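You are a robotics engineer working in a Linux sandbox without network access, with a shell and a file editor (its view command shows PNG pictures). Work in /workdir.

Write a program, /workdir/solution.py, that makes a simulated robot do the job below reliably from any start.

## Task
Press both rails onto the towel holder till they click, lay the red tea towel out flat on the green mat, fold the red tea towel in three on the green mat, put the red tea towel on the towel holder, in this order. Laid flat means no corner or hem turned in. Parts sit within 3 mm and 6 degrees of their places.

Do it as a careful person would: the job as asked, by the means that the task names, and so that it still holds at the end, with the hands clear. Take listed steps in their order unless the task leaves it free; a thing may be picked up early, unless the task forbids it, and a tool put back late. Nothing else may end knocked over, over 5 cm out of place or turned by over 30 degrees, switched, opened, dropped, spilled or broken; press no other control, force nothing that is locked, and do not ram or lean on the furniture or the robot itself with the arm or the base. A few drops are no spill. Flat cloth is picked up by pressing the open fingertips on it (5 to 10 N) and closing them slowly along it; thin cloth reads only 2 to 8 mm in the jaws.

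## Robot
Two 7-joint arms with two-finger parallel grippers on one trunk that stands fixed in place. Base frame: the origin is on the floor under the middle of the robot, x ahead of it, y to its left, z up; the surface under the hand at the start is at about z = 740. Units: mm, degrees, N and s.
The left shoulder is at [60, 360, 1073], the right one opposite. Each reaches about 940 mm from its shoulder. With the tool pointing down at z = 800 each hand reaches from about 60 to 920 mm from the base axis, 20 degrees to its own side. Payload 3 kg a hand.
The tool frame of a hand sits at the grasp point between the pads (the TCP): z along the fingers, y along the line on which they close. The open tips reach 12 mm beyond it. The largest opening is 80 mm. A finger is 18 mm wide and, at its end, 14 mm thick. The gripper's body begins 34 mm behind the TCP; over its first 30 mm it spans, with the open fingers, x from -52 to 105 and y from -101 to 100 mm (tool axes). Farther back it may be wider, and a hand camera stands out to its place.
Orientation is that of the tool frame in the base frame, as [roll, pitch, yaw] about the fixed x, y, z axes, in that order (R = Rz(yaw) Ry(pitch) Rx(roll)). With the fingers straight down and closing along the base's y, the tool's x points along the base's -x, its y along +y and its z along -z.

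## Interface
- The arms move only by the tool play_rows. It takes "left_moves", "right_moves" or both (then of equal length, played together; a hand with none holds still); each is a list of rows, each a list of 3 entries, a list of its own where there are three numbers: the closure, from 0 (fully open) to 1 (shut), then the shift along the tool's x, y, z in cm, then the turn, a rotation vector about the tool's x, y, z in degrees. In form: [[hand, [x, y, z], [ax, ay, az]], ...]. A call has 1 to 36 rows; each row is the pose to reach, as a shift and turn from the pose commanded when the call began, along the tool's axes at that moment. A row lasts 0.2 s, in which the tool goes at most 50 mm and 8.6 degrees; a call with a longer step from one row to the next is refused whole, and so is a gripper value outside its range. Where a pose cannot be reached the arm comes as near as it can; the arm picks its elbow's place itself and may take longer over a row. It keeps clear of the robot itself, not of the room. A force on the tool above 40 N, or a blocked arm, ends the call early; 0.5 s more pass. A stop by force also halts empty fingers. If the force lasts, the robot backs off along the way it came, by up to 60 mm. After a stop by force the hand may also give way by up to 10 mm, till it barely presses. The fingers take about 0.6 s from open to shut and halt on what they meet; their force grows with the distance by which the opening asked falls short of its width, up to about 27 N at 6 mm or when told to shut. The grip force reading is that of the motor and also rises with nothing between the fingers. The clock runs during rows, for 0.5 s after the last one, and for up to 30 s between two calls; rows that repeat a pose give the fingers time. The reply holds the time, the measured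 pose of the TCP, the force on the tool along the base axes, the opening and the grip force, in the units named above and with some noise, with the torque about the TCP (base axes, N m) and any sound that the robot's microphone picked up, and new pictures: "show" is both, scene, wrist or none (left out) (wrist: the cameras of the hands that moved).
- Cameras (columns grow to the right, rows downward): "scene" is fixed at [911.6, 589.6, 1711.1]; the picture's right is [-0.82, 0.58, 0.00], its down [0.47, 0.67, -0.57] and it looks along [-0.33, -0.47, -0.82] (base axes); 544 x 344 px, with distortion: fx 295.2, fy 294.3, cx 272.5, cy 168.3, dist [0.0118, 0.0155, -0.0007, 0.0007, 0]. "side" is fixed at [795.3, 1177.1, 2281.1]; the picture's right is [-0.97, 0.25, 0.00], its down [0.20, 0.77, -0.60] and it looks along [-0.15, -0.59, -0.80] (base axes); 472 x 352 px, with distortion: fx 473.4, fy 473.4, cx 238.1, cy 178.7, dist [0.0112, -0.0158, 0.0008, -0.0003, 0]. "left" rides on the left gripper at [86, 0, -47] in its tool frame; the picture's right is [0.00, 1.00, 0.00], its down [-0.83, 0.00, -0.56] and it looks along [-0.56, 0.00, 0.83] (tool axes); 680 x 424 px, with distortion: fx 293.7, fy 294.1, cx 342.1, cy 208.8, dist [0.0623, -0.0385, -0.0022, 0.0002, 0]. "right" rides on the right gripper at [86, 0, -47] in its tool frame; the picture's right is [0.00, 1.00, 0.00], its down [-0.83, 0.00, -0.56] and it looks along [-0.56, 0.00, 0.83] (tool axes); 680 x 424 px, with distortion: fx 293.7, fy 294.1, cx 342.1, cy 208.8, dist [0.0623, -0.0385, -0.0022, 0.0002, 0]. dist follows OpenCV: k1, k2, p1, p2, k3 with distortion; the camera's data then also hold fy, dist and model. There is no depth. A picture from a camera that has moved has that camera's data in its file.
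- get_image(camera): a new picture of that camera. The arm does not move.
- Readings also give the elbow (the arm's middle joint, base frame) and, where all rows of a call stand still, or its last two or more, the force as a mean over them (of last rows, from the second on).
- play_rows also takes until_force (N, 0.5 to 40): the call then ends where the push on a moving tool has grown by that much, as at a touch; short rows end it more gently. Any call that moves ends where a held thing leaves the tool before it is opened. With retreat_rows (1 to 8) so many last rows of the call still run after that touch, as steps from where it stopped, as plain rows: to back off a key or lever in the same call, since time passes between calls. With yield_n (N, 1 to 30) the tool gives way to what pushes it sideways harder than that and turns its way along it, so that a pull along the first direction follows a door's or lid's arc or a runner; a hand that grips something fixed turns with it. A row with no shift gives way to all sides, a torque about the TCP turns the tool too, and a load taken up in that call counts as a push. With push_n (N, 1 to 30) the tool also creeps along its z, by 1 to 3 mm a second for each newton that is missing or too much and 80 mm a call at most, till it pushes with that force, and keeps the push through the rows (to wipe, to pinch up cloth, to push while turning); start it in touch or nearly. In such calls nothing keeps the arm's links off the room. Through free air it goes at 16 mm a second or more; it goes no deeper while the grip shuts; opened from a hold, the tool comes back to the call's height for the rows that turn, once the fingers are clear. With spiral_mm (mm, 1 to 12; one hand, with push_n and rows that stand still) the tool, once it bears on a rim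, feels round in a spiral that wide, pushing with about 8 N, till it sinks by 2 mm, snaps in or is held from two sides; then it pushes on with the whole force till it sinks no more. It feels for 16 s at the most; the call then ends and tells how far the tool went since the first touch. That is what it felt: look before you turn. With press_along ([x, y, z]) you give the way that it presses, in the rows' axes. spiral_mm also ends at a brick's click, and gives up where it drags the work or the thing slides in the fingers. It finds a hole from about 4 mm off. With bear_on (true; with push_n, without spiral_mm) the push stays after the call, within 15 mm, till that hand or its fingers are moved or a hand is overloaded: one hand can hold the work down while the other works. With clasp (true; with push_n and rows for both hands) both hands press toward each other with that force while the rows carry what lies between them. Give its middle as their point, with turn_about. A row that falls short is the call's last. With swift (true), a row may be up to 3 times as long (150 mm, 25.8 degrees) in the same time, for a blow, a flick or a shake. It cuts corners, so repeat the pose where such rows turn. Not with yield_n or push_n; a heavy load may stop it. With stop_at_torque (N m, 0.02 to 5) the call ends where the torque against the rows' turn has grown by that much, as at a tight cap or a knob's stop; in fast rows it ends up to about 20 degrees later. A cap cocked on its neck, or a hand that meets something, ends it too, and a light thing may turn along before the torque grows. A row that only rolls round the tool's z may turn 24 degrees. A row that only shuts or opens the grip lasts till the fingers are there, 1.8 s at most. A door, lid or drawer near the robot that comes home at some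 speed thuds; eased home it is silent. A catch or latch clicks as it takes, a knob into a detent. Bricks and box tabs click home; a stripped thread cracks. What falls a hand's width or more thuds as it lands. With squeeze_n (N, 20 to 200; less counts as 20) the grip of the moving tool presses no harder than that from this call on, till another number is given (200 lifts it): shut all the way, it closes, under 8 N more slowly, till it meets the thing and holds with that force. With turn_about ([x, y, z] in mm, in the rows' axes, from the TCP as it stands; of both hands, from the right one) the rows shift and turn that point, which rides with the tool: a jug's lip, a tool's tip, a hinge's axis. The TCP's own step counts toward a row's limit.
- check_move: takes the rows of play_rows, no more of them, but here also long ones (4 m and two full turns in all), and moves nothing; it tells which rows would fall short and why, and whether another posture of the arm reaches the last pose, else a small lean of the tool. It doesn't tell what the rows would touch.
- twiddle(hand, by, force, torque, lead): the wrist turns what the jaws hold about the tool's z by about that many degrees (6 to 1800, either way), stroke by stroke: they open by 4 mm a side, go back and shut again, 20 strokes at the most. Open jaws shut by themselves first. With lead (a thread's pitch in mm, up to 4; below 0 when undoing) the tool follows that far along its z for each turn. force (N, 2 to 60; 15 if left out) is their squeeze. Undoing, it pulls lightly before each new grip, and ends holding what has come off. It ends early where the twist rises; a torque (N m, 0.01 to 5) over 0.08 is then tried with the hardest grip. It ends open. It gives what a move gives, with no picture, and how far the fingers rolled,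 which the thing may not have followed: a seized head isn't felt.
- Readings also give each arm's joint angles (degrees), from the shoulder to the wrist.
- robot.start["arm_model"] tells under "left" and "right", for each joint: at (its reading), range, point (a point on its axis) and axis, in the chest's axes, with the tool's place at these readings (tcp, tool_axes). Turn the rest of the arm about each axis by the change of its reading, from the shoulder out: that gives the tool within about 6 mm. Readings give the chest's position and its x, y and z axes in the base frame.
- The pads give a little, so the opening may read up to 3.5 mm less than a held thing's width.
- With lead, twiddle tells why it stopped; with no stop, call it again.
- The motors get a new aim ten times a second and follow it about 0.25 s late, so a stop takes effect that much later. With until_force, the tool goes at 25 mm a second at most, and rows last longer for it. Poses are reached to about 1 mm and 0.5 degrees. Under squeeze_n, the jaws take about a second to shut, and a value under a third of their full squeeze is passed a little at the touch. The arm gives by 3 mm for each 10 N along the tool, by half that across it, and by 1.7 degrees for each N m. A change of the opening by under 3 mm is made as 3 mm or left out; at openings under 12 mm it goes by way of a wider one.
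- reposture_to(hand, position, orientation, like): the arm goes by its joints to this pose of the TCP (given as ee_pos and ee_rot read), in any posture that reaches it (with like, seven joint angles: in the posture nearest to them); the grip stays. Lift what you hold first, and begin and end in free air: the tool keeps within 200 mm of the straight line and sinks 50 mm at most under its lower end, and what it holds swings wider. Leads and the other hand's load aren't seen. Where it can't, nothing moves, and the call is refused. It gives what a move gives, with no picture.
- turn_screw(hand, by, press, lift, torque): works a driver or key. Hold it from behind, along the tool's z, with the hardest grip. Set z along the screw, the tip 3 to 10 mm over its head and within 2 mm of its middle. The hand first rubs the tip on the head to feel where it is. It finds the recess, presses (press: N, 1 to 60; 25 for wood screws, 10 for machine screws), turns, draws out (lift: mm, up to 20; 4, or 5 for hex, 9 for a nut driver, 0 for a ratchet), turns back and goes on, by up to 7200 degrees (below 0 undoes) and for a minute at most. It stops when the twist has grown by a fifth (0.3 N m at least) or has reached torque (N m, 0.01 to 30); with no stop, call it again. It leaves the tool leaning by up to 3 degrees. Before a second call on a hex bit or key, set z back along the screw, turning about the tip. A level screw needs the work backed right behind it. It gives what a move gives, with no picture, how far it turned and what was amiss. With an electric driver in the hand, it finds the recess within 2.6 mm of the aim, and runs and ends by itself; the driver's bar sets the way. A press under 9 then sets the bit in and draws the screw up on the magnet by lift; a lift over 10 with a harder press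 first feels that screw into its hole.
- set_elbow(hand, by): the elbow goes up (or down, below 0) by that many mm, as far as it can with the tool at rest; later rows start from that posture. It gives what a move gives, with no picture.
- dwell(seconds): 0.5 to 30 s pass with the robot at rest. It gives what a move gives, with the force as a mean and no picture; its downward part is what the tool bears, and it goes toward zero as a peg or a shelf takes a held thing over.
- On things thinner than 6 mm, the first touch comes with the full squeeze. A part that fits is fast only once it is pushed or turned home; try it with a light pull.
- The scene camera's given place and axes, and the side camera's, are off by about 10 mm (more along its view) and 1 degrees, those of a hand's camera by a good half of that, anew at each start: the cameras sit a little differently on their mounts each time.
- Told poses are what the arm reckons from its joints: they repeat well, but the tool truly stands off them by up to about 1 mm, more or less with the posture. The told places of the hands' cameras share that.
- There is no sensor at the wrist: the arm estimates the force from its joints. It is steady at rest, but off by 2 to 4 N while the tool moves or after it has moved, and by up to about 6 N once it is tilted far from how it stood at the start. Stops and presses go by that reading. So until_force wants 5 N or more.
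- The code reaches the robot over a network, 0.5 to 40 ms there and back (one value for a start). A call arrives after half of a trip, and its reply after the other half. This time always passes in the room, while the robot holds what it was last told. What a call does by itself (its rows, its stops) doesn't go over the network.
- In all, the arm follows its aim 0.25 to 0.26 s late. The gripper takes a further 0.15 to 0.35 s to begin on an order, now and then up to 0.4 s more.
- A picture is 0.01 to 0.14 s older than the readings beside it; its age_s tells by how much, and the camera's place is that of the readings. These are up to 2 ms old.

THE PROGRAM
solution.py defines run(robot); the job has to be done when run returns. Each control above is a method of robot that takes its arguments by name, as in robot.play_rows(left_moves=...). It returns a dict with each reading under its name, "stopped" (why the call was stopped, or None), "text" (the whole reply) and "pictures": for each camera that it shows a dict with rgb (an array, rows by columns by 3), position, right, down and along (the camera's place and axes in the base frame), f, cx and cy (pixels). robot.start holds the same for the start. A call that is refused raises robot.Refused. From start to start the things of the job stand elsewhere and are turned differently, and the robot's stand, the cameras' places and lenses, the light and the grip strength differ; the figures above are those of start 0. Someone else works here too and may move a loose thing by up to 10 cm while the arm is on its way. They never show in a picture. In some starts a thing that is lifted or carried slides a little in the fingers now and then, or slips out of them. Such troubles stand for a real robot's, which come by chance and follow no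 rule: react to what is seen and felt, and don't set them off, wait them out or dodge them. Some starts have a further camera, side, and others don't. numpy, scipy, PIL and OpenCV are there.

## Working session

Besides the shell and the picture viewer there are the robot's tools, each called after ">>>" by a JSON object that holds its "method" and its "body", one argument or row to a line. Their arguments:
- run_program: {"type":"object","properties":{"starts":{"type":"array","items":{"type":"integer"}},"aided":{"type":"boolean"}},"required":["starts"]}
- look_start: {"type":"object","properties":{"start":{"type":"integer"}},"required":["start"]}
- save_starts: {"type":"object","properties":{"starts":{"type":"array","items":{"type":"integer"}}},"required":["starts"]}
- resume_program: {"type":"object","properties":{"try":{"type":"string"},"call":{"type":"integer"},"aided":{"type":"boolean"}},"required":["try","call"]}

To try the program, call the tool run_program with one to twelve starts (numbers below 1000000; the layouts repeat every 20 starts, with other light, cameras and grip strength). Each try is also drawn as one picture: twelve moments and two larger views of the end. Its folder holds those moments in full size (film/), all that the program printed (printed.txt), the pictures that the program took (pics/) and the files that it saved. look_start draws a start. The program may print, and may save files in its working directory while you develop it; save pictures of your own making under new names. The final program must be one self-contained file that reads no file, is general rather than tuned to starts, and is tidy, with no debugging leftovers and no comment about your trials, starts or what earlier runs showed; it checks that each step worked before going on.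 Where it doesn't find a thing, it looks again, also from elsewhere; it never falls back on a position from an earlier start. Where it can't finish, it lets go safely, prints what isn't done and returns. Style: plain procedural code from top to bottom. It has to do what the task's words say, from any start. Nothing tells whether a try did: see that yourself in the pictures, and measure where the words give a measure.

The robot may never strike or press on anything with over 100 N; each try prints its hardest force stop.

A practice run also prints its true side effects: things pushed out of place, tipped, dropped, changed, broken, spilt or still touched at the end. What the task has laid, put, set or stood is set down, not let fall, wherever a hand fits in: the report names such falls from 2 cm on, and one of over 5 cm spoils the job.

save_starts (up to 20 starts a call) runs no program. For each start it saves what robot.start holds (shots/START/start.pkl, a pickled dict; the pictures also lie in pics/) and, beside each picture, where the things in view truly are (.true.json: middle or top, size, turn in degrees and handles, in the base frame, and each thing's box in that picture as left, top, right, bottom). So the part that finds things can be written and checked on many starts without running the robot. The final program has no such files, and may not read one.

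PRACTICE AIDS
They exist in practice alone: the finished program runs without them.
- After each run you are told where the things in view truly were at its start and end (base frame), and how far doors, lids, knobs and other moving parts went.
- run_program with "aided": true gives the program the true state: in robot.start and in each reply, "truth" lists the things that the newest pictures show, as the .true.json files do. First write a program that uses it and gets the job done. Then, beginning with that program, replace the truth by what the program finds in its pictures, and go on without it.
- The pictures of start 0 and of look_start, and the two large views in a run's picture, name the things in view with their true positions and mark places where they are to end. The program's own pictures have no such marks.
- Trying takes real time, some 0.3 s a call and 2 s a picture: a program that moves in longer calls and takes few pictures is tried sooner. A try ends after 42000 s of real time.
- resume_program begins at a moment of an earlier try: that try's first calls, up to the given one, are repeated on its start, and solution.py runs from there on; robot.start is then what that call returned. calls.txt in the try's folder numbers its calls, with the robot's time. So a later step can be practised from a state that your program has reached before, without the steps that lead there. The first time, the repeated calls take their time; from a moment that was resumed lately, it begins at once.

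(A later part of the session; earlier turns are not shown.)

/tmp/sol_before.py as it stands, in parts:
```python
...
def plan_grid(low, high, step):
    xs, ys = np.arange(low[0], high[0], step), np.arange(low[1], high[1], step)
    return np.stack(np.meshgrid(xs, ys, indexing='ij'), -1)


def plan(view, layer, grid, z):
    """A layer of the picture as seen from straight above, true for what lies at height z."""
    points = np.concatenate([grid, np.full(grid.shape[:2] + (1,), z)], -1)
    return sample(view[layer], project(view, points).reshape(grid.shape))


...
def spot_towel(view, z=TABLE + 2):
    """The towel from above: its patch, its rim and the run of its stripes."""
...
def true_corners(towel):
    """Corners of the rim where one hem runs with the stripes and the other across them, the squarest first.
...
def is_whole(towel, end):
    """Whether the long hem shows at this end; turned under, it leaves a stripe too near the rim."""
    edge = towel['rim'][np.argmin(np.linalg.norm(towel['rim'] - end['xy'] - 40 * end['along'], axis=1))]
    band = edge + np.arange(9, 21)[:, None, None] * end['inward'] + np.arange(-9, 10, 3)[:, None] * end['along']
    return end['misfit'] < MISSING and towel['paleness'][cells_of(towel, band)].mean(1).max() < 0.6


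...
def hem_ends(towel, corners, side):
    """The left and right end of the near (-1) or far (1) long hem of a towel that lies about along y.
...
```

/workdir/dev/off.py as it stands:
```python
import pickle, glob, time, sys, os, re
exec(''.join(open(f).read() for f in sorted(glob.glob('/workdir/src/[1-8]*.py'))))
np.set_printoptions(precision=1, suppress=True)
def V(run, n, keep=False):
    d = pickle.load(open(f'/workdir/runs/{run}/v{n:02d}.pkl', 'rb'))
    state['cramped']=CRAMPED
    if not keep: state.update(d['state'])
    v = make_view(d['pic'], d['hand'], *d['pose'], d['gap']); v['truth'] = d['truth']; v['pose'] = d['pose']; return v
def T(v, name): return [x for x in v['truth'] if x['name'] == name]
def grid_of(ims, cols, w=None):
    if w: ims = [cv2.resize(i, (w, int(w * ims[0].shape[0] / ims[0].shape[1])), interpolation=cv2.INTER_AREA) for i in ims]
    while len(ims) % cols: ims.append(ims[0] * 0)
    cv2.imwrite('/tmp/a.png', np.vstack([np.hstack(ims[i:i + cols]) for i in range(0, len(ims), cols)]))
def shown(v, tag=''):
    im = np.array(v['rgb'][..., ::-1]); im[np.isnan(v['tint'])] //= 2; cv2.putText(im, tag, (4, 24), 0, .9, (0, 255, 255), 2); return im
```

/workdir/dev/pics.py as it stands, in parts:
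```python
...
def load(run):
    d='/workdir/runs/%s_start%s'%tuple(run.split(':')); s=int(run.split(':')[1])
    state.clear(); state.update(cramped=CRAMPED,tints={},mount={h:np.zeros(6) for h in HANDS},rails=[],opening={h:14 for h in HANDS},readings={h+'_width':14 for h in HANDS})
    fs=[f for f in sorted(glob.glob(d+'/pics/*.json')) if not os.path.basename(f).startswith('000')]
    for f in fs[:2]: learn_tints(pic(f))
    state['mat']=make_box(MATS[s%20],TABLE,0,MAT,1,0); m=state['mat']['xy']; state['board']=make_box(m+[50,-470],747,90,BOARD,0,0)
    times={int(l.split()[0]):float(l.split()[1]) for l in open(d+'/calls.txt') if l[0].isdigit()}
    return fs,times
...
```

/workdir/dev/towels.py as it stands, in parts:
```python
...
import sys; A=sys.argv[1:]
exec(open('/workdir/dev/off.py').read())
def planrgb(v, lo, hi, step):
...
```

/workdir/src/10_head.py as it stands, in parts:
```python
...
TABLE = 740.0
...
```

View /workdir/runs/057_start148/film.png

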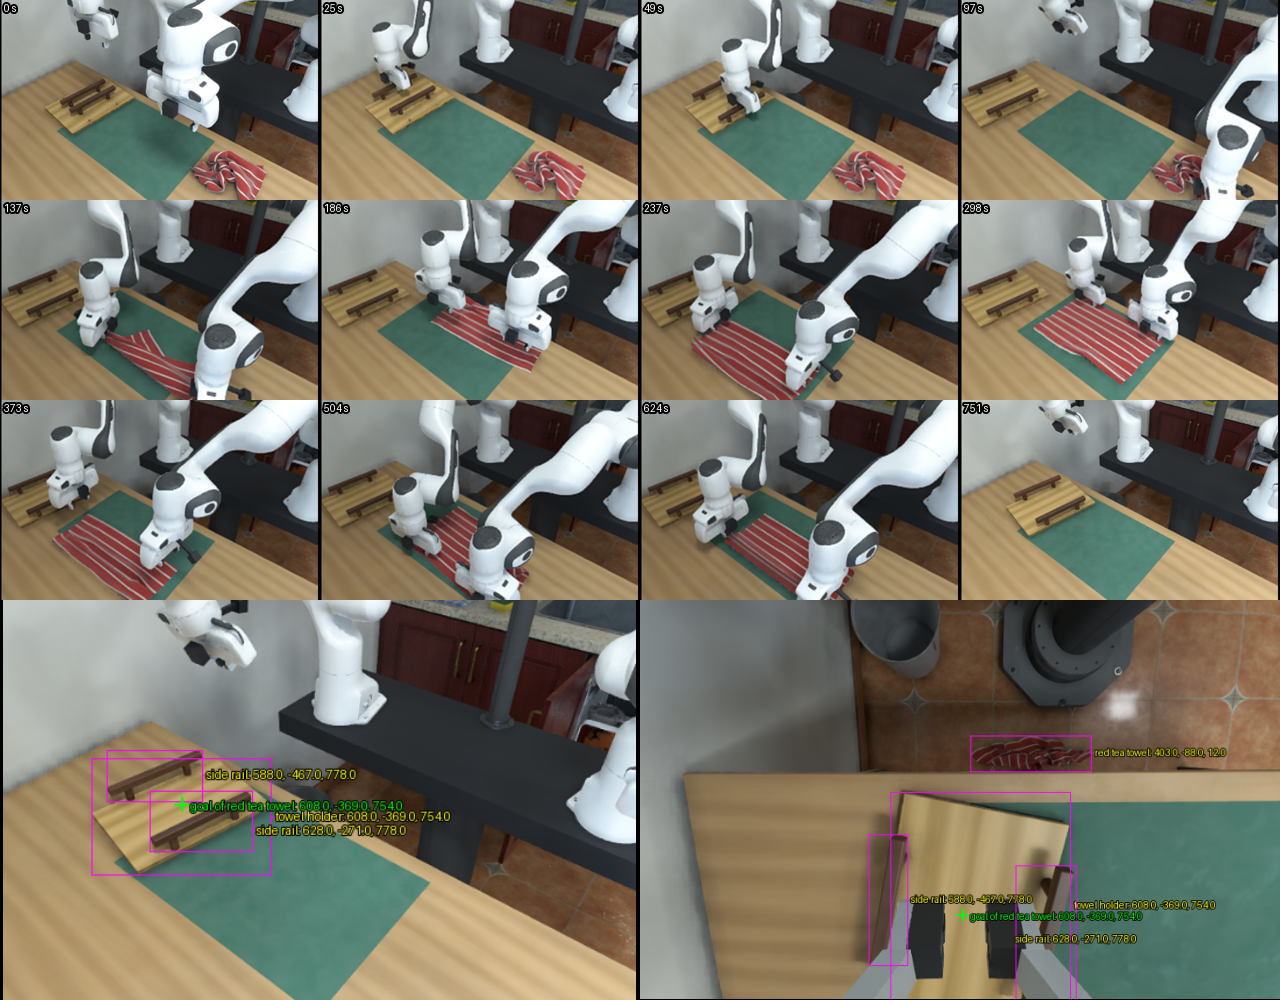

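```bash
cd /workdir; grep -a -n "LAY\|LAID\|STATE" runs/057_start148/log.txt | tail -12; n=$(grep -a -n "LAY" runs/057_start148/log.txt | tail -1 | cut -d: -f1); sed -n "$((n-14)),$((n+16))p" runs/057_start148/log.txt | cut -c1-260
cat > dev/exp_stats.py <<'E'
import glob,re,sys,ast,numpy as np
rows=[]
for f in sorted(sum([glob.glob('/workdir/runs/%s_*/log.txt'%r) for r in sys.argv[1:]],[])):
    s=f.split('start')[-1].split('/')[0]; cur=None; ph=None; prev=None
    for l in open(f,errors='ignore'):
        m=re.search(r'photo v(\d+) \w+ call \d+ ([\d.]+) (\[\[.*\]\])',l)
        if m: ph=(int(m.group(1)),float(m.group(2)))
        m=re.search(r'LAY (\{.*\}) (\S+)',l)
        if m: cur=dict(ast.literal_eval(m.group(1)),s=s,o=int(float(m.group(2))),before=prev[1],st=[],ok=None); rows.append(cur)
        if 'LAID' in l: cur['ok']='True' in l
        m=re.search(r'STATE (\w+) (\S+)',l)
        if m:
            prev=ph
            if cur is not None: cur['st'].append((ph[0],ph[1],m.group(1)=='True'))
        if '> pinch' in l or '> fold' in l: cur=None
keys=[k for k in rows[0] if len(k)==1 and k not in 's']
good=[r for r in rows if r['ok'] and r['st']]
print(len(rows),len(good),'failed',[(r['s'],r['before']) for r in rows if not r['ok']])
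for r in good: r['a']=r['st'][0][1]; r['z']=r['st'][min(1,len(r['st'])-1)][1]; r['F']=any(x[2] for x in r['st'][:2])
for name,sel in (('all',good),('from open',[r for r in good if r['before']>0.85])):
  print(name,len(sel))
  for k in keys:
    for v in sorted({r[k] for r in sel}):
        g=[r for r in sel if r[k]==v]; print('  ',k,v,'n',len(g),'laid %.3f'%np.mean([r['a'] for r in g]),'drawn %.3f'%np.mean([r['z'] for r in g]),'>=.92: %.2f'%np.mean([r['z']>=.92 for r in g]),'flat %.2f'%np.mean([r['F'] for r in g]))
if __name__=='__main__':
  for r in sorted(good,key=lambda r:[r[k] for k in keys[::-1]][1:]): print(*['%s%d'%(k,r[k]) for k in keys],r['s'],r['before'],' '.join('v%d:%.2f%s'%(n,a,'F'*F) for n,a,F in r['st']))
E
python3 dev/exp_stats.py 057
```

```text
341: 587.8 1167   LAY {'b': 30, 'f': 25, 'h': 23, 't': 0, 'u': 1, 'd': 41} -1.0
346: 601.7 1209   LAID True
353: 606.3 1213   STATE False 0.59
361: 617.6 1234   LAY {'b': 16, 'f': 25, 'h': 23, 't': 35, 'u': 0, 'd': 41} 1.0
365: 626.4 1261   LAID True
371: 632.2 1266   STATE False 0.76
383: 646.0 1284   STATE True 0.94
394: 658.5 1300   STATE True 0.94
405: 670.2 1316   STATE True 0.94
416: 683.1 1332   STATE False 0.94
422: 698.6 1360   LAY {'b': 30, 'f': 25, 'h': 19, 't': 35, 'u': 1, 'd': 52} -1.0
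427: 712.8 1402   LAID True
 670.2 1316   > draw_hem ({left:([720.8, 89.1] 2.4) right:([734.4, -221.5] 2.4)} {left:[35.3, -29.8] right:[15.5, -30.2]})
 678.0 1326     ! call 295 {'push_n': 7} l [757.5, 59.6, 754.5] F[-3.3, 1.0, 7.2] w60.1 r [750.3, -250.3, 754.1] F[-0.7, 3.2, 7.7] w60.4 miss 3  []
 679.8 1329   < draw_hem None w 60.1 60.4
 679.8 1329   > look_at_towel ([605.0, -73.3])
 683.1 1332     photo v50 left call 298 0.99 [[487, -310, 747], [758, -313, 749], [766, 124, 743], [515, 124, 757]]
 683.1 1332   < look_at_towel {xy:[630.7, -94.7] opened:0.94 cut_off:False} w 14.1 14.3
 683.1 1332   > lies_flat (0)
 683.1 1332   < lies_flat False w 14.1 14.3
 683.1 1332   STATE False 0.94
 683.1 1332   > choose_hem (1.00)
 683.1 1332   < choose_hem ({left:([563.1, 106.2] -103.2) right:([542.1, -301.8] 88.0)} 450.0 -1.00) w 14.1 14.3
 683.1 1332   > pinch ({left:([563.1, 106.2] -103.2) right:([542.1, -301.8] 88.0)} 56)
 697.7 1358     ! call 301 {'push_n': 8} l [564.3, 105.1, 754.6] F[-2.3, 0.7, 7.5] w3.4 r [542.6, -302.4, 754.0] F[-2.4, -0.3, 8.2] w2.9 miss 2  []
 698.6 1360   < pinch True w 3.4 2.9
 698.6 1360   LAY {'b': 30, 'f': 25, 'h': 19, 't': 35, 'u': 1, 'd': 52} -1.0
 698.6 1360   > hang ({left:-90 right:90} [755.6, -103.8] 1020.0 217.0)
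 703.2 1373     ! call 304 {'until_force': 5} l [755.2, 108.0, 1019.9] F[0.0, -4.2, -2.0] w3.4 r [756.1, -316.2, 1019.3] F[-1.2, 3.6, 0.9] w2.9 miss 5 stopped in row 4 (right hand): the force on the tool changed by as much as was asked; the  []
 703.2 1373   < hang 209.1 w 3.4 2.9
 711.1 1397   ! call 307 {'push_n': 6} l [439.8, 105.4, 756.6] F[2.7, 0.4, 6.9] w55.5 r [439.6, -313.5, 755.6] F[1.3, 2.0, 5.7] w55.7 miss 4  []
 712.8 1402   LAID True
 712.8 1402   > look_at_towel ([640.6, -83.8])
 716.3 1408     photo v51 left call 310 0.34 [[398, -337, 2], [405, -94, 44], [408, 135, 1], [361, 20, 21]]
 717.4 1409     photo v52 left call 312 0.34 [[398, -337, 2], [405, -94, 44], [408, 135, 1], [361, 20, 21]]
 719.9 1411     photo v53 left call 314 0.34 [[398, -337, 2], [405, -94, 44], [408, 135, 1], [361, 20, 21]]
 722.9 1414     photo v54 right call 316 0.34 [[398, -337, 2], [405, -94, 44], [408, 135, 1], [361, 20, 21]]
 722.9 1414   < look_at_towel None w 13.8 14.1
 722.9 1414   > move_holder ([601.0, -381.5])
 722.9 1414     > slide_holder ([601.0, -381.5])
 722.9 1414       > pull_plan ()
 722.9 1414       < pull_plan ([642.5, -482.6] [0.2, 1.0] [-92.3, 188.2] <a>) w 13.8 14.1
 741.1 1430       > look_at_holder ()
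143 142 failed []
all 142
   b 16 n 72 laid 0.731 drawn 0.856 >=.92: 0.58 flat 0.24
   b 30 n 70 laid 0.686 drawn 0.782 >=.92: 0.40 flat 0.26
   f 25 n 80 laid 0.693 drawn 0.788 >=.92: 0.40 flat 0.26
   f 60 n 62 laid 0.729 drawn 0.860 >=.92: 0.61 flat 0.23
   h 19 n 71 laid 0.710 drawn 0.837 >=.92: 0.56 flat 0.27
   h 23 n 71 laid 0.707 drawn 0.802 >=.92: 0.42 flat 0.23
   t 0 n 69 laid 0.683 drawn 0.796 >=.92: 0.46 flat 0.23
   t 35 n 73 laid 0.733 drawn 0.841 >=.92: 0.52 flat 0.26
   u 0 n 67 laid 0.711 drawn 0.834 >=.92: 0.52 flat 0.24
   u 1 n 75 laid 0.706 drawn 0.807 >=.92: 0.47 flat 0.25
   d 41 n 64 laid 0.718 drawn 0.807 >=.92: 0.44 flat 0.25
   d 52 n 78 laid 0.701 drawn 0.829 >=.92: 0.54 flat 0.24
   o -1 n 78 laid 0.694 drawn 0.776 >=.92: 0.35 flat 0.21
   o 1 n 64 laid 0.727 drawn 0.873 >=.92: 0.67 flat 0.30
from open 63
   b 16 n 33 laid 0.766 drawn 0.888 >=.92: 0.61 flat 0.27
   b 30 n 30 laid 0.724 drawn 0.811 >=.92: 0.40 flat 0.20
   f 25 n 34 laid 0.727 drawn 0.814 >=.92: 0.38 flat 0.21
   f 60 n 29 laid 0.768 drawn 0.895 >=.92: 0.66 flat 0.28
   h 19 n 32 laid 0.751 drawn 0.872 >=.92: 0.56 flat 0.31
   h 23 n 31 laid 0.741 drawn 0.831 >=.92: 0.45 flat 0.16
   t 0 n 29 laid 0.726 drawn 0.828 >=.92: 0.45 flat 0.21
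   t 35 n 34 laid 0.764 drawn 0.871 >=.92: 0.56 flat 0.26
   u 0 n 23 laid 0.750 drawn 0.884 >=.92: 0.61 flat 0.30
   u 1 n 40 laid 0.744 drawn 0.833 >=.92: 0.45 flat 0.20
   d 41 n 26 laid 0.782 drawn 0.871 >=.92: 0.50 flat 0.31
   d 52 n 37 laid 0.721 drawn 0.838 >=.92: 0.51 flat 0.19
   o -1 n 34 laid 0.738 drawn 0.812 >=.92: 0.35 flat 0.18
   o 1 n 29 laid 0.756 drawn 0.898 >=.92: 0.69 flat 0.31
b30 f25 h19 t0 u0 d41 o-1 143 0.49 v69:0.45
b30 f25 h19 t0 u0 d41 o-1 143 0.48 v73:0.45
b30 f25 h19 t0 u0 d41 o-1 147 0.48 v18:0.47
b30 f25 h19 t0 u0 d41 o1 147 0.54 v26:0.56
b16 f25 h23 t0 u0 d41 o-1 142 0.59 v47:0.77 v48:0.96
b16 f25 h23 t0 u0 d41 o1 159 0.55 v43:0.56
b30 f25 h23 t0 u0 d41 o-1 140 0.58 v20:0.65 v22:0.91
b30 f25 h23 t0 u0 d41 o-1 149 0.85 v23:0.72 v24:0.98F
b30 f25 h23 t0 u0 d41 o-1 158 0.65 v43:0.81 v44:1.00F
b30 f25 h23 t0 u0 d41 o-1 159 0.83 v64:0.75
b16 f60 h23 t0 u0 d41 o-1 150 0.96 v43:0.72 v44:0.75 v45:0.75
b16 f60 h23 t0 u0 d41 o1 150 0.75 v46:0.80 v48:0.96 v49:0.94
b16 f25 h19 t35 u0 d41 o-1 143 0.53 v32:0.82 v34:0.95F
b16 f25 h19 t35 u0 d41 o-1 150 0.92 v19:0.72
b16 f25 h19 t35 u0 d41 o-1 159 0.77 v95:0.69
b30 f25 h19 t35 u0 d41 o-1 143 0.54 v78:0.57
b30 f25 h19 t35 u0 d41 o-1 144 0.45 v18:0.72 v19:0.92
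b30 f25 h19 t35 u0 d41 o-1 148 0.74 v24:0.70
b30 f25 h19 t35 u0 d41 o1 159 0.71 v46:0.81 v48:0.97
b16 f60 h19 t35 u0 d41 o-1 148 0.5 v36:0.73 v38:0.86
b16 f60 h19 t35 u0 d41 o1 149 0.99 v30:0.79 v32:0.99F
b16 f60 h19 t35 u0 d41 o1 158 1.0 v45:0.88 v47:1.00F v49:1.00F
b16 f60 h19 t35 u0 d41 o1 159 0.74 v27:0.76 v29:0.98
b16 f25 h23 t35 u0 d41 o1 148 0.63 v45:0.82 v47:0.99F v48:0.98F v49:0.98F v50:0.99
b16 f25 h23 t35 u0 d41 o-1 149 0.55 v21:0.53
b16 f25 h23 t35 u0 d41 o1 159 0.73 v93:0.77
b30 f25 h23 t35 u0 d41 o-1 141 0.63 v18:0.78
b30 f25 h23 t35 u0 d41 o-1 142 0.98 v35:0.76 v37:0.77
b30 f25 h23 t35 u0 d41 o-1 144 0.7 v38:0.72 v39:0.99F
b16 f60 h23 t35 u0 d41 o1 141 0.97 v41:0.76 v43:0.95
b16 f60 h23 t35 u0 d41 o1 143 0.75 v100:0.80 v102:0.93
b16 f60 h23 t35 u0 d41 o1 153 0.97 v51:0.80 v53:0.99F
b16 f60 h23 t35 u0 d41 o1 158 0.98 v31:0.76 v33:0.76
b30 f60 h23 t35 u0 d41 o1 141 0.78 v19:0.72
b16 f25 h19 t0 u1 d41 o-1 141 0.98 v38:0.78 v40:0.97F
b16 f25 h19 t0 u1 d41 o-1 143 0.98 v85:0.89
b16 f25 h19 t0 u1 d41 o1 144 0.99 v40:0.88 v42:0.97F v44:1.00F
b16 f25 h19 t0 u1 d41 o1 150 0.97 v27:0.69 v29:0.95
b30 f25 h19 t0 u1 d41 o-1 143 0.98 v99:0.75
b30 f25 h19 t0 u1 d41 o-1 148 0.95 v29:0.74
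b16 f60 h19 t0 u1 d41 o1 143 0.57 v80:0.74 v83:0.98
b30 f25 h23 t0 u1 d41 o-1 141 0.95 v45:0.72
b30 f25 h23 t0 u1 d41 o1 142 0.77 v39:0.63
b30 f25 h23 t0 u1 d41 o-1 148 0.98 v44:0.63
b30 f25 h23 t0 u1 d41 o1 153 0.7 v68:0.72 v70:0.97F v71:0.99F
b30 f60 h23 t0 u1 d41 o1 140 0.96 v36:0.77 v38:1.00F
b30 f60 h23 t0 u1 d41 o-1 142 0.94 v27:0.79 v28:1.00
b30 f60 h23 t0 u1 d41 o-1 159 0.98 v31:0.76 v33:0.74
b30 f60 h23 t0 u1 d41 o-1 159 0.53 v77:0.53
b16 f25 h19 t35 u1 d41 o-1 140 0.99 v27:0.74 v29:0.98F
b16 f25 h19 t35 u1 d41 o-1 148 0.52 v18:0.75 v20:0.98F
b30 f25 h19 t35 u1 d41 o-1 158 0.64 v21:0.80 v23:0.99F
b16 f60 h19 t35 u1 d41 o1 149 0.59 v19:0.55
b16 f60 h19 t35 u1 d41 o-1 159 0.57 v60:0.58
b16 f60 h19 t35 u1 d41 o1 159 0.98 v90:0.83
b30 f60 h19 t35 u1 d41 o-1 147 0.56 v23:0.61
b30 f60 h19 t35 u1 d41 o1 159 0.57 v19:0.49
b30 f60 h19 t35 u1 d41 o-1 159 0.97 v50:0.90
b16 f25 h23 t35 u1 d41 o-1 150 0.95 v31:0.72 v33:0.75
b30 f25 h23 t35 u1 d41 o-1 148 0.71 v32:0.61
b16 f60 h23 t35 u1 d41 o-1 159 0.56 v45:0.71
b16 f60 h23 t35 u1 d41 o-1 159 0.98 v86:0.87 v88:0.98 v89:0.98
b30 f60 h23 t35 u1 d41 o-1 147 0.99 v38:0.87 v39:0.93
b30 f60 h23 t35 u1 d41 o-1 149 0.99 v34:0.81 v36:0.98F v38:0.98F
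b16 f25 h19 t0 u0 d52 o1 140 0.98 v30:0.70 v32:0.93
b16 f25 h19 t0 u0 d52 o-1 144 0.66 v31:0.76 v32:1.00F
b16 f60 h19 t0 u0 d52 o-1 140 0.93 v34:0.78 v35:0.96
b16 f60 h19 t0 u0 d52 o-1 143 0.93 v104:0.76 v106:0.97F v108:1.00F
b16 f60 h19 t0 u0 d52 o1 150 0.75 v34:0.74 v36:0.99
b16 f60 h19 t0 u0 d52 o-1 153 0.81 v49:0.68 v50:0.97
b16 f60 h19 t0 u0 d52 o-1 159 0.52 v18:0.57
b30 f60 h19 t0 u0 d52 o1 153 0.67 v59:0.68 v61:0.98
b16 f25 h23 t0 u0 d52 o-1 149 0.98 v28:0.72 v29:0.99F
b16 f25 h23 t0 u0 d52 o-1 159 0.61 v42:0.55
b30 f25 h23 t0 u0 d52 o1 147 0.63 v34:0.70 v36:0.99F
b16 f60 h23 t0 u0 d52 o-1 141 0.58 v60:0.75
b16 f60 h23 t0 u0 d52 o1 149 0.98 v25:0.71 v27:0.98
b16 f25 h19 t35 u0 d52 o-1 141 0.98 v29:0.71 v31:0.82
b16 f25 h19 t35 u0 d52 o1 144 0.92 v20:0.75 v22:0.75
b16 f25 h19 t35 u0 d52 o1 150 0.72 v20:0.73 v22:0.93
b16 f25 h19 t35 u0 d52 o1 159 0.75 v65:0.71 v67:0.95
b30 f25 h19 t35 u0 d52 o-1 140 1.0 v40:0.66 v42:0.66
b30 f25 h19 t35 u0 d52 o-1 153 0.52 v18:0.46
b30 f25 h19 t35 u0 d52 o-1 153 0.76 v58:0.67
b16 f60 h19 t35 u0 d52 o1 140 0.91 v23:0.77 v25:0.99F
b16 f60 h19 t35 u0 d52 o1 141 0.75 v61:0.74 v63:0.98 v64:0.98F
b16 f60 h19 t35 u0 d52 o1 153 0.66 v56:0.76
b16 f60 h19 t35 u0 d52 o-1 158 0.76 v35:0.78 v37:0.98F
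b30 f60 h19 t35 u0 d52 o1 143 0.95 v43:0.69 v45:0.96
b30 f60 h19 t35 u0 d52 o-1 159 0.83 v24:0.72 v26:0.74
b30 f60 h19 t35 u0 d52 o1 159 0.88 v82:0.77 v84:0.98
b16 f25 h23 t35 u0 d52 o-1 143 0.99 v55:0.75 v57:0.75
b16 f25 h23 t35 u0 d52 o-1 159 0.66 v80:0.71 v81:0.88
b30 f25 h23 t35 u0 d52 o-1 158 0.75 v28:0.76 v30:0.98F
b30 f25 h23 t35 u0 d52 o1 159 0.9 v51:0.73 v53:0.98F
b16 f60 h23 t35 u0 d52 o1 142 0.98 v23:0.80 v25:0.94
b16 f60 h23 t35 u0 d52 o1 158 0.99 v24:0.77 v26:0.75
b30 f25 h19 t0 u1 d52 o1 144 1.0 v34:0.67 v36:0.70
b16 f60 h19 t0 u1 d52 o-1 141 0.72 v21:0.68 v23:0.96
b16 f60 h19 t0 u1 d52 o-1 142 0.53 v20:0.85 v22:0.98F
b16 f60 h19 t0 u1 d52 o-1 143 0.94 v40:0.69 v42:0.95
b16 f60 h19 t0 u1 d52 o1 143 0.74 v51:0.73 v53:0.99F
b16 f60 h19 t0 u1 d52 o1 143 0.71 v95:0.75 v97:0.98
b30 f60 h19 t0 u1 d52 o1 141 0.72 v46:0.71 v48:0.98F
b30 f60 h19 t0 u1 d52 o1 142 0.96 v49:0.69 v51:0.77 v52:0.75
b30 f60 h19 t0 u1 d52 o1 144 0.97 v27:0.66 v29:0.66
b30 f60 h19 t0 u1 d52 o-1 150 0.94 v51:0.80 v53:0.97F v55:0.98F
b16 f25 h23 t0 u1 d52 o1 140 0.66 v43:0.77 v45:1.00F v47:1.00F
b16 f25 h23 t0 u1 d52 o1 141 0.96 v25:0.71 v27:0.98
b16 f25 h23 t0 u1 d52 o-1 142 0.7 v65:0.65 v67:0.63 v69:0.62
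b16 f25 h23 t0 u1 d52 o-1 159 0.49 v21:0.51
b30 f25 h23 t0 u1 d52 o1 142 0.75 v60:0.68 v62:0.72 v63:0.70
b30 f25 h23 t0 u1 d52 o1 142 0.62 v70:0.74 v72:0.97F
b30 f25 h23 t0 u1 d52 o-1 143 0.99 v90:0.71 v92:0.72 v94:0.71
b30 f25 h23 t0 u1 d52 o1 147 0.47 v19:0.37
b30 f25 h23 t0 u1 d52 o-1 147 0.86 v33:0.63
b30 f25 h23 t0 u1 d52 o1 148 0.74 v30:0.71
b30 f25 h23 t0 u1 d52 o-1 149 0.6 v18:0.59
b30 f25 h23 t0 u1 d52 o-1 153 0.99 v55:0.66
b30 f25 h23 t0 u1 d52 o-1 153 0.98 v63:0.68 v65:0.68 v67:0.70
b30 f25 h23 t0 u1 d52 o1 158 0.98 v39:0.65 v41:0.65
b30 f25 h23 t0 u1 d52 o1 159 0.69 v97:0.58
b16 f60 h23 t0 u1 d52 o-1 144 0.75 v24:0.68 v25:0.97
b16 f60 h23 t0 u1 d52 o-1 150 0.99 v38:0.71
b16 f60 h23 t0 u1 d52 o-1 159 0.49 v73:0.29
b16 f60 h23 t0 u1 d52 o-1 159 0.83 v92:0.73
b16 f25 h19 t35 u1 d52 o1 148 0.86 v39:0.84 v41:0.95 v42:0.98
b30 f25 h19 t35 u1 d52 o1 142 1.0 v30:0.73 v33:0.98F
b30 f25 h19 t35 u1 d52 o1 147 0.93 v40:0.77 v42:0.99F
b30 f25 h19 t35 u1 d52 o-1 159 0.98 v38:0.64
b30 f60 h19 t35 u1 d52 o1 141 0.82 v33:0.70 v36:0.98F
b30 f60 h19 t35 u1 d52 o1 143 0.89 v86:0.79 v88:0.99
b30 f60 h19 t35 u1 d52 o1 148 0.7 v25:0.73 v27:0.95
b30 f60 h19 t35 u1 d52 o-1 159 0.95 v69:0.58
b16 f25 h23 t35 u1 d52 o1 143 0.95 v36:0.81 v38:0.94
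b16 f25 h23 t35 u1 d52 o-1 143 0.96 v47:0.74 v49:0.74
b16 f25 h23 t35 u1 d52 o1 148 0.98 v22:0.74
b30 f25 h23 t35 u1 d52 o-1 142 0.75 v54:0.72 v56:0.73 v58:0.75
b30 f25 h23 t35 u1 d52 o1 143 0.75 v59:0.73 v61:0.99F v63:1.00F
b30 f25 h23 t35 u1 d52 o-1 150 0.93 v24:0.71 v26:0.97
b16 f60 h23 t35 u1 d52 o1 150 0.71 v39:0.85 v41:0.96
b30 f60 h23 t35 u1 d52 o1 159 0.74 v34:0.75 v36:0.98F
```

```bash
cd /workdir; cat > dev/rej.py <<'E'
import sys
A=sys.argv[1:]; sys.argv=['x',A[0]]
import io,contextlib
with contextlib.redirect_stdout(io.StringIO()): exec(open('/workdir/dev/exp_stats.py').read())
sel=[r for r in good if r['z']>=.92 and not r['F']]
exec(open('/workdir/dev/off.py').read())
def planrgb(v, lo, hi, step, z=TABLE+2):
    g = plan_grid(lo, hi, step); v['f32'] = np.asarray(v['rgb'], np.float32)
    return np.ascontiguousarray(np.clip(np.nan_to_num(plan(v, 'f32', g, z))[::-1, ::-1, ::-1] * 1.2, 0, 255).astype(np.uint8))
ims=[]
for r in sel:
    n=r['st'][min(1,len(r['st'])-1)][0]; v=V('%s_start%s'%(A[0],r['s']),n); t=spot_towel(v); m=t['xy']
    cs=true_corners(t); ends=hem_ends(t,cs,-1)+hem_ends(t,cs,1)
    im=planrgb(v,m-[175,250],m+[175,250],1.5)[:232,:332].copy()
    cv2.putText(im,'%s:%d o%d b%d u%d d%d %.2f %s'%(r['s'],n,r['o'],r['b'],r['u'],r['d'],r['z'],''.join('%d%s '%(e['misfit'],'' if is_whole(t,e) else 'x') for e in ends)),(2,12),0,.4,(0,0,0),1); ims.append(im)
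grid_of(ims,6)
E
timeout 300 python3 dev/rej.py 057
```

```text
(no output)
```

View /tmp/a.png

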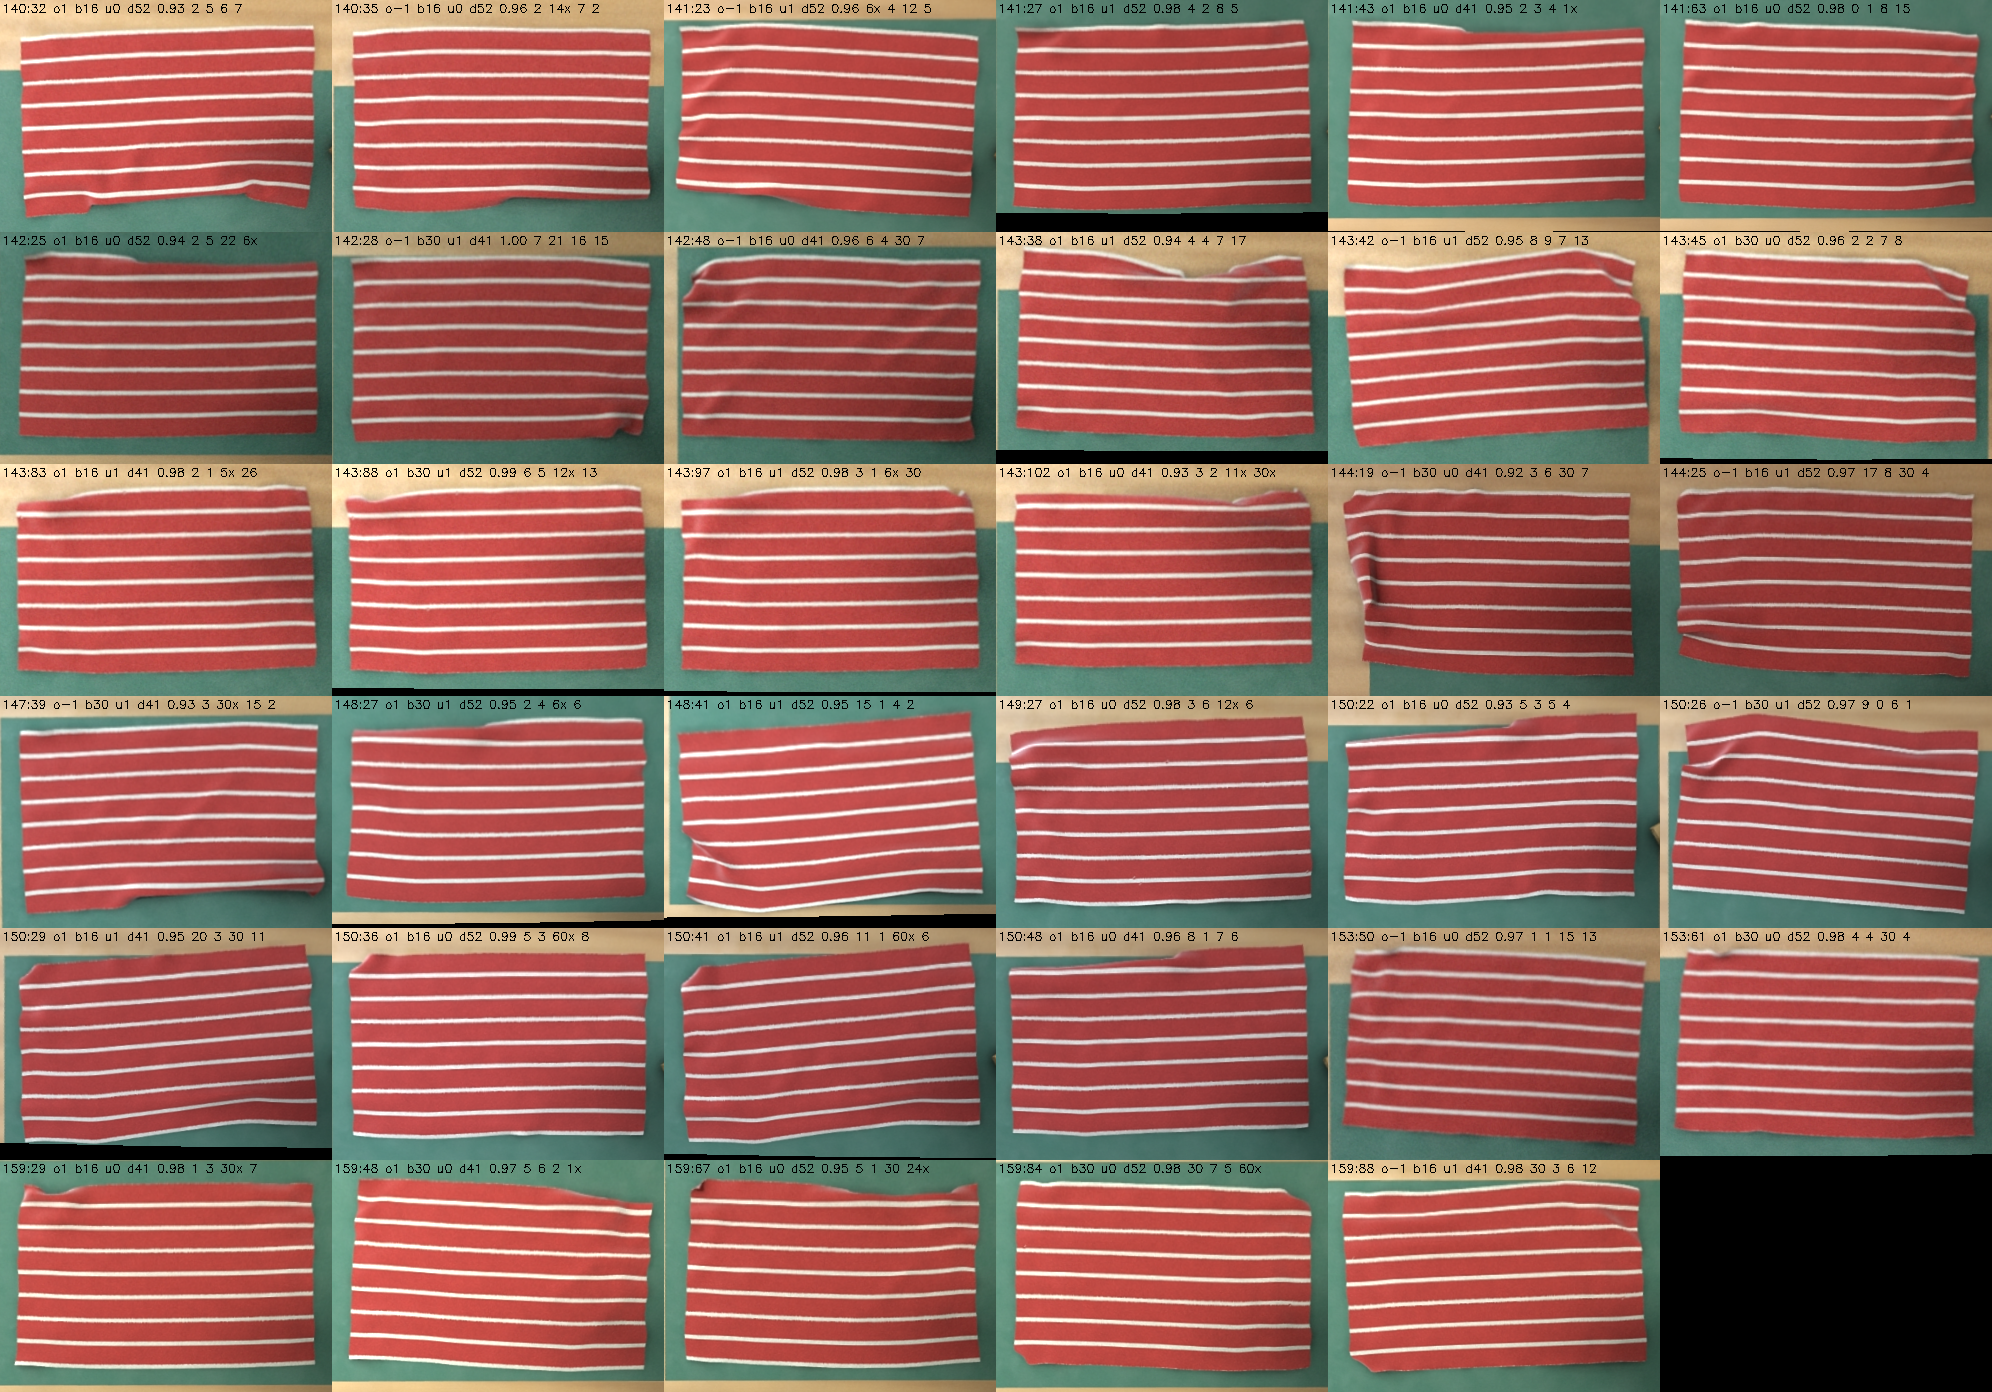

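```bash
cd /workdir; for s in 140 141 142 143 144 147 149 150 153 158 159; do echo "== $s"; awk '/> fold_towel/{p=1} p&&/> pinch|peek|> hang|< hang|photo|< lies_folded|< scoop|< carry_stack|< on_holder/{print} /> choose_hem/{p=0}' runs/057_start$s/log.txt | awk '/photo/{if(seen++>0&&!c)next} /carry_stack/{c=1} /> pinch/{seen=0;c=0} {print}' | cut -c13- | sed 's/  */ /g; s/call [0-9]*//; s/{left:-90 right:90}//' | cut -c1-170 | grep -v "photo.*right" ; done 2>&1 | head -150
```

```text
== 140
 > pinch ({left:([327.9, -80.4] 0.65) right:([582.9, -77.4] -179.3)})
 > hang ( [617.9, 76.1] 1060.0 140.0)
 < hang 126.5 w 2.5 2.5
 peek p01 hung ([617.1, 75.6] 129.5 -0.27)  w 2.5 2.5 0.05 [[601, -61, 921], [608, 210, 918], [612, 208, 767], [619, -57, 768]]
 peek p02 folded ([560.0, 75.4] 129.1 0.20)  w 2.5 2.5 0.34 [[449, -59, 750], [447, 209, 744], [593, 213, 742], [598, -57, 741]]
 photo v48 left  0.34 [[449, -59, 750], [447, 209, 744], [593, 213, 741], [598, -57, 741]]
 < lies_folded True w 14.5 14.5
 < lies_folded True w 14.5 14.5
 < scoop True w 14.5 4.8
 < carry_stack True w 14.5 70.1
 < lies_folded True w 14.5 14.0
 < on_holder True w 14.5 14.0
== 141
 > pinch ({right:([477.2, 117.1] 0.69) left:([732.2, 121.6] -179.3)})
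 > hang ( [673.2, 125.1] 1060.0 140.0)
 < hang 139.1 w 3.0 1.9
 peek p01 hung ([672.6, 125.4] 139.1 -0.10)  w 3.0 1.9 0.06 [[669, 266, 769], [684, 6, 767], [672, 2, 917], [659, 263, 919]]
 peek p02 folded ([612.6, 125.2] 138.5 0.04)  w 3.0 1.9 0.35 [[664, 267, 741], [669, 11, 745], [520, -3, 744], [513, 267, 754]]
 photo v49 left  0.36 [[664, 270, 741], [670, 9, 742], [521, -2, 743], [513, 268, 754]]
 < lies_folded True w 14.1 14.1
 < lies_folded True w 14.1 14.1
 < scoop False w 14.1 0.0
 < carry_stack False w 14.1 0.0
 < lies_folded True w 14.1 13.7
 < scoop False w 14.1 79.9
 < carry_stack False w 14.1 79.9
 < lies_folded True w 14.1 14.1
 < scoop False w 14.1 79.5
 < carry_stack False w 14.1 79.5
 < lies_folded True w 14.1 79.5
 < on_holder False w 14.1 79.5
 photo v54 left  0.36 [[664, 270, 741], [670, 9, 742], [521, -2, 743], [513, 268, 754]]
 photo v56 left  0.36 [[664, 270, 741], [670, 9, 742], [521, -2, 743], [513, 268, 754]]
 > pinch ({right:([505.7, 106.6] 4.0) left:([751.7, 124.6] -176.0)})
 > hang ( [673.2, 125.1] 1060.0 140.0)
 < hang 125.0 w 3.0 2.2
 peek p03 hung ([673.2, 125.8] 128.0 -0.07)  w 3.0 2.2 0.07 [[660, 252, 766], [674, -10, 771], [671, -16, 921], [660, 253, 918]]
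 peek p04 folded ([610.6, 126.0] 125.3 -0.14)  w 3.0 2.2 0.35 [[660, 249, 741], [660, -7, 744], [517, -24, 741], [497, 244, 747]]
 photo v65 left  0.35 [[659, 255, 741], [667, -6, 744], [542, -29, 741], [503, 241, 747]]
 < lies_folded True w 14.1 14.4
 < lies_folded True w 14.1 14.4
 < scoop True w 14.1 4.4
 < carry_stack True w 14.1 70.3
 < lies_folded True w 14.1 13.7
 < on_holder True w 14.1 13.7
== 142
 > pinch ({left:([446.9, -136.5] 3.0) right:([689.9, -123.0] -177.0)})
 > hang ( [623.4, 26.0] 1060.0 140.0)
 < hang 124.8 w 3.0 3.3
 peek p01 hung ([623.2, 26.1] 127.8 -0.20)  w 3.0 3.3 0.06 [[618, -112, 917], [616, 164, 918], [625, 160, 770], [635, -95, 775]]
 peek p02 folded ([563.8, 25.7] 124.6 0.55)  w 3.0 3.3 0.36 [[452, -113, 743], [448, 163, 749], [596, 165, 741], [590, -88, 761]]
 photo v73 left  0.36 [[472, -121, 744], [449, 155, 748], [596, 165, 741], [601, -101, 752]]
 < lies_folded True w 14.1 14.4
 < lies_folded True w 14.1 14.4
 < scoop True w 14.1 6.7
 < carry_stack True w 14.1 69.9
 < lies_folded True w 14.1 14.1
 < on_holder True w 14.1 14.1
== 143
 > pinch ({right:([331.9, 117.8] 0.00) left:([588.4, 117.8] -180.0)})
 > hang ( [623.0, 125.8] 1060.0 140.0)
 < hang 128.5 w 3.0 3.0
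 peek p01 hung ([622.5, 125.8] 131.5 0.09)  w 3.0 3.0 0.05 [[603, 261, 919], [615, -9, 915], [617, -3, 766], [609, 260, 776]]
 peek p02 folded ([562.7, 125.3] 128.8 -0.24)  w 3.0 3.0 0.41 [[438, 264, 749], [434, -9, 741], [611, -5, 742], [607, 249, 741]]
 photo v64 left  0.42 [[438, 263, 751], [433, -9, 741], [611, -6, 742], [609, 248, 741]]
 < lies_folded False w 14.0 14.0
 > pinch ({right:([331.9, 120.8] -0.51) left:([589.9, 119.3] 179.5)})
 > hang ( [623.0, 125.8] 1060.0 140.0)
 < hang 129.2 w 3.0 2.8
 peek p03 hung ([623.2, 126.6] 132.2 -0.02)  w 3.0 2.8 0.05 [[623, 262, 916], [617, -9, 915], [610, -2, 768], [629, 258, 776]]
 peek p04 folded ([562.1, 126.3] 129.4 0.09)  w 3.0 2.8 0.36 [[464, 264, 741], [464, -10, 748], [614, -5, 741], [609, 252, 753]]
 photo v109 left  0.35 [[465, 264, 742], [466, -10, 750], [614, -5, 741], [610, 254, 753]]
 < lies_folded True w 14.0 13.8
 < lies_folded True w 14.0 14.0
 < scoop True w 14.0 4.8
 < carry_stack True w 14.0 69.5
 < lies_folded True w 14.0 14.0
 < on_holder True w 14.0 14.0
== 144
 > pinch ({left:([335.8, -181.5] -0.51) right:([587.8, -184.5] 179.5)})
 > hang ( [622.8, -25.0] 1060.0 140.0)
 < hang 126.0 w 2.5 2.8
 peek p01 hung ([622.6, -25.2] 129.0 0.38)  w 2.5 2.8 0.05 [[616, -157, 920], [617, 110, 919], [619, 107, 768], [613, -160, 770]]
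 peek p02 folded ([563.5, -25.4] 127.0 0.32)  w 2.5 2.8 0.36 [[456, -160, 751], [444, 105, 750], [595, 114, 743], [607, -163, 741]]
 photo v45 left  0.36 [[456, -160, 753], [445, 106, 748], [597, 113, 741], [608, -163, 741]]
 < lies_folded True w 14.3 13.6
 < lies_folded True w 14.3 14.6
 < scoop True w 14.3 6.2
 < carry_stack True w 14.3 70.1
 < lies_folded True w 14.3 14.6
 < on_holder True w 14.3 14.6
== 147
 > pinch ({right:([434.8, 116.9] 0.82) left:([688.3, 121.4] -179.2)})
 > hang ( [623.0, 124.9] 1060.0 140.0)
 < hang 126.0 w 2.9 2.9
 peek p01 hung ([623.0, 126.1] 129.0 0.09)  w 2.9 2.9 0.06 [[623, 261, 769], [617, -2, 776], [612, -10, 922], [608, 257, 920]]
 peek p02 folded ([563.4, 124.7] 127.6 0.02)  w 2.9 2.9 0.35 [[616, 261, 741], [608, 3, 752], [471, -14, 749], [466, 258, 749]]
 photo v43 left  0.34 [[615, 262, 741], [609, 3, 753], [482, -15, 752], [466, 256, 752]]
 < lies_folded True w 13.8 13.8
 < lies_folded True w 13.8 13.8
 < scoop True w 13.8 6.0
 < carry_stack True w 13.8 70.5
 < lies_folded True w 13.8 14.3
 < on_holder True w 13.8 14.3
== 149
 > pinch ({left:([339.6, -180.8] 0.50) right:([588.6, -177.8] -179.5)})
 > hang ( [622.1, -25.8] 1060.0 140.0)
 < hang 126.9 w 2.5 2.9
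 peek p01 hung ([622.1, -24.5] 129.9 0.00)  w 2.5 2.9 0.05 [[616, 113, 918], [614, -158, 918], [618, -159, 768], [619, 108, 768]]
 peek p02 folded ([560.8, -25.9] 127.8 0.13)  w 2.5 2.9 0.35 [[464, 111, 743], [465, -161, 743], [611, -162, 743], [613, 106, 741]]
 photo v39 left  0.34 [[466, 110, 742], [477, -166, 745], [611, -161, 743], [615, 105, 741]]
 < lies_folded True w 14.5 13.9
 < lies_folded True w 14.5 13.9
 < scoop True w 14.5 6.1
 < carry_stack True w 14.5 70.1
 < lies_folded True w 14.5 13.7
 < on_holder True w 14.5 13.7
== 150
 > pinch ({left:([382.5, -124.2] -1.37) right:([634.5, -130.2] 178.6)})
 > hang ( [623.0, 26.3] 1060.0 140.0)
 < hang 125.7 w 2.4 2.4
 peek p01 hung ([623.3, 26.4] 128.7 -0.09)  w 2.4 2.4 0.05 [[625, 162, 770], [611, -84, 773], [612, -104, 920], [612, 162, 923]]
 peek p02 folded ([562.8, 26.5] 126.5 0.54)  w 2.4 2.4 0.33 [[612, 161, 741], [592, -92, 741], [469, -109, 747], [468, 158, 753]]
 photo v56 left  0.34 [[616, 160, 741], [594, -91, 741], [470, -111, 748], [476, 162, 753]]
 < lies_folded True w 14.6 13.5
 < lies_folded True w 14.6 13.8
 < scoop True w 14.6 7.8
 < carry_stack True w 14.6 69.7
 < lies_folded True w 14.6 13.8
 < on_holder True w 14.6 13.8
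== 153
 > pinch ({left:([389.5, -81.8] 0.68) right:([641.5, -78.8] -179.3)})
 > hang ( [623.0, 74.7] 1060.0 140.0)
 < hang 128.5 w 2.3 2.6
 peek p01 hung ([623.3, 74.6] 131.5 -0.02)  w 2.3 2.6 0.05 [[620, -50, 924], [609, 222, 937], [627, 184, 757], [629, -68, 773]]
 peek p02 folded ([563.8, 75.4] 128.5 -0.07)  w 2.3 2.6 0.37 [[453, -44, 764], [473, 222, 761], [621, 187, 755], [588, -72, 753]]
 photo v72 left  0.37 [[453, -44, 763], [473, 222, 761], [621, 188, 754], [592, -73, 748]]
 < lies_folded True w 14.5 13.6
 < lies_folded True w 14.5 15.1
 < scoop True w 14.5 4.9
 < carry_stack True w 14.5 70.2
 < lies_folded True w 14.5 13.9
 < on_holder True w 14.5 13.9
== 158
 > pinch ({left:([284.4, -119.9] 1.58) right:([537.9, -115.4] -178.4)})
 > hang ( [568.4, 30.6] 1060.0 140.0)
 < hang 126.0 w 2.9 2.9
 peek p01 hung ([568.8, 30.0] 129.0 0.11)  w 2.9 2.9 0.06 [[562, 169, 919], [565, -103, 920], [560, -104, 770], [580, 163, 771]]
 peek p02 folded ([508.4, 30.0] 125.6 -0.82)  w 2.9 2.9 0.35 [[414, 168, 743], [408, -105, 743], [554, -111, 741], [561, 159, 744]]
```

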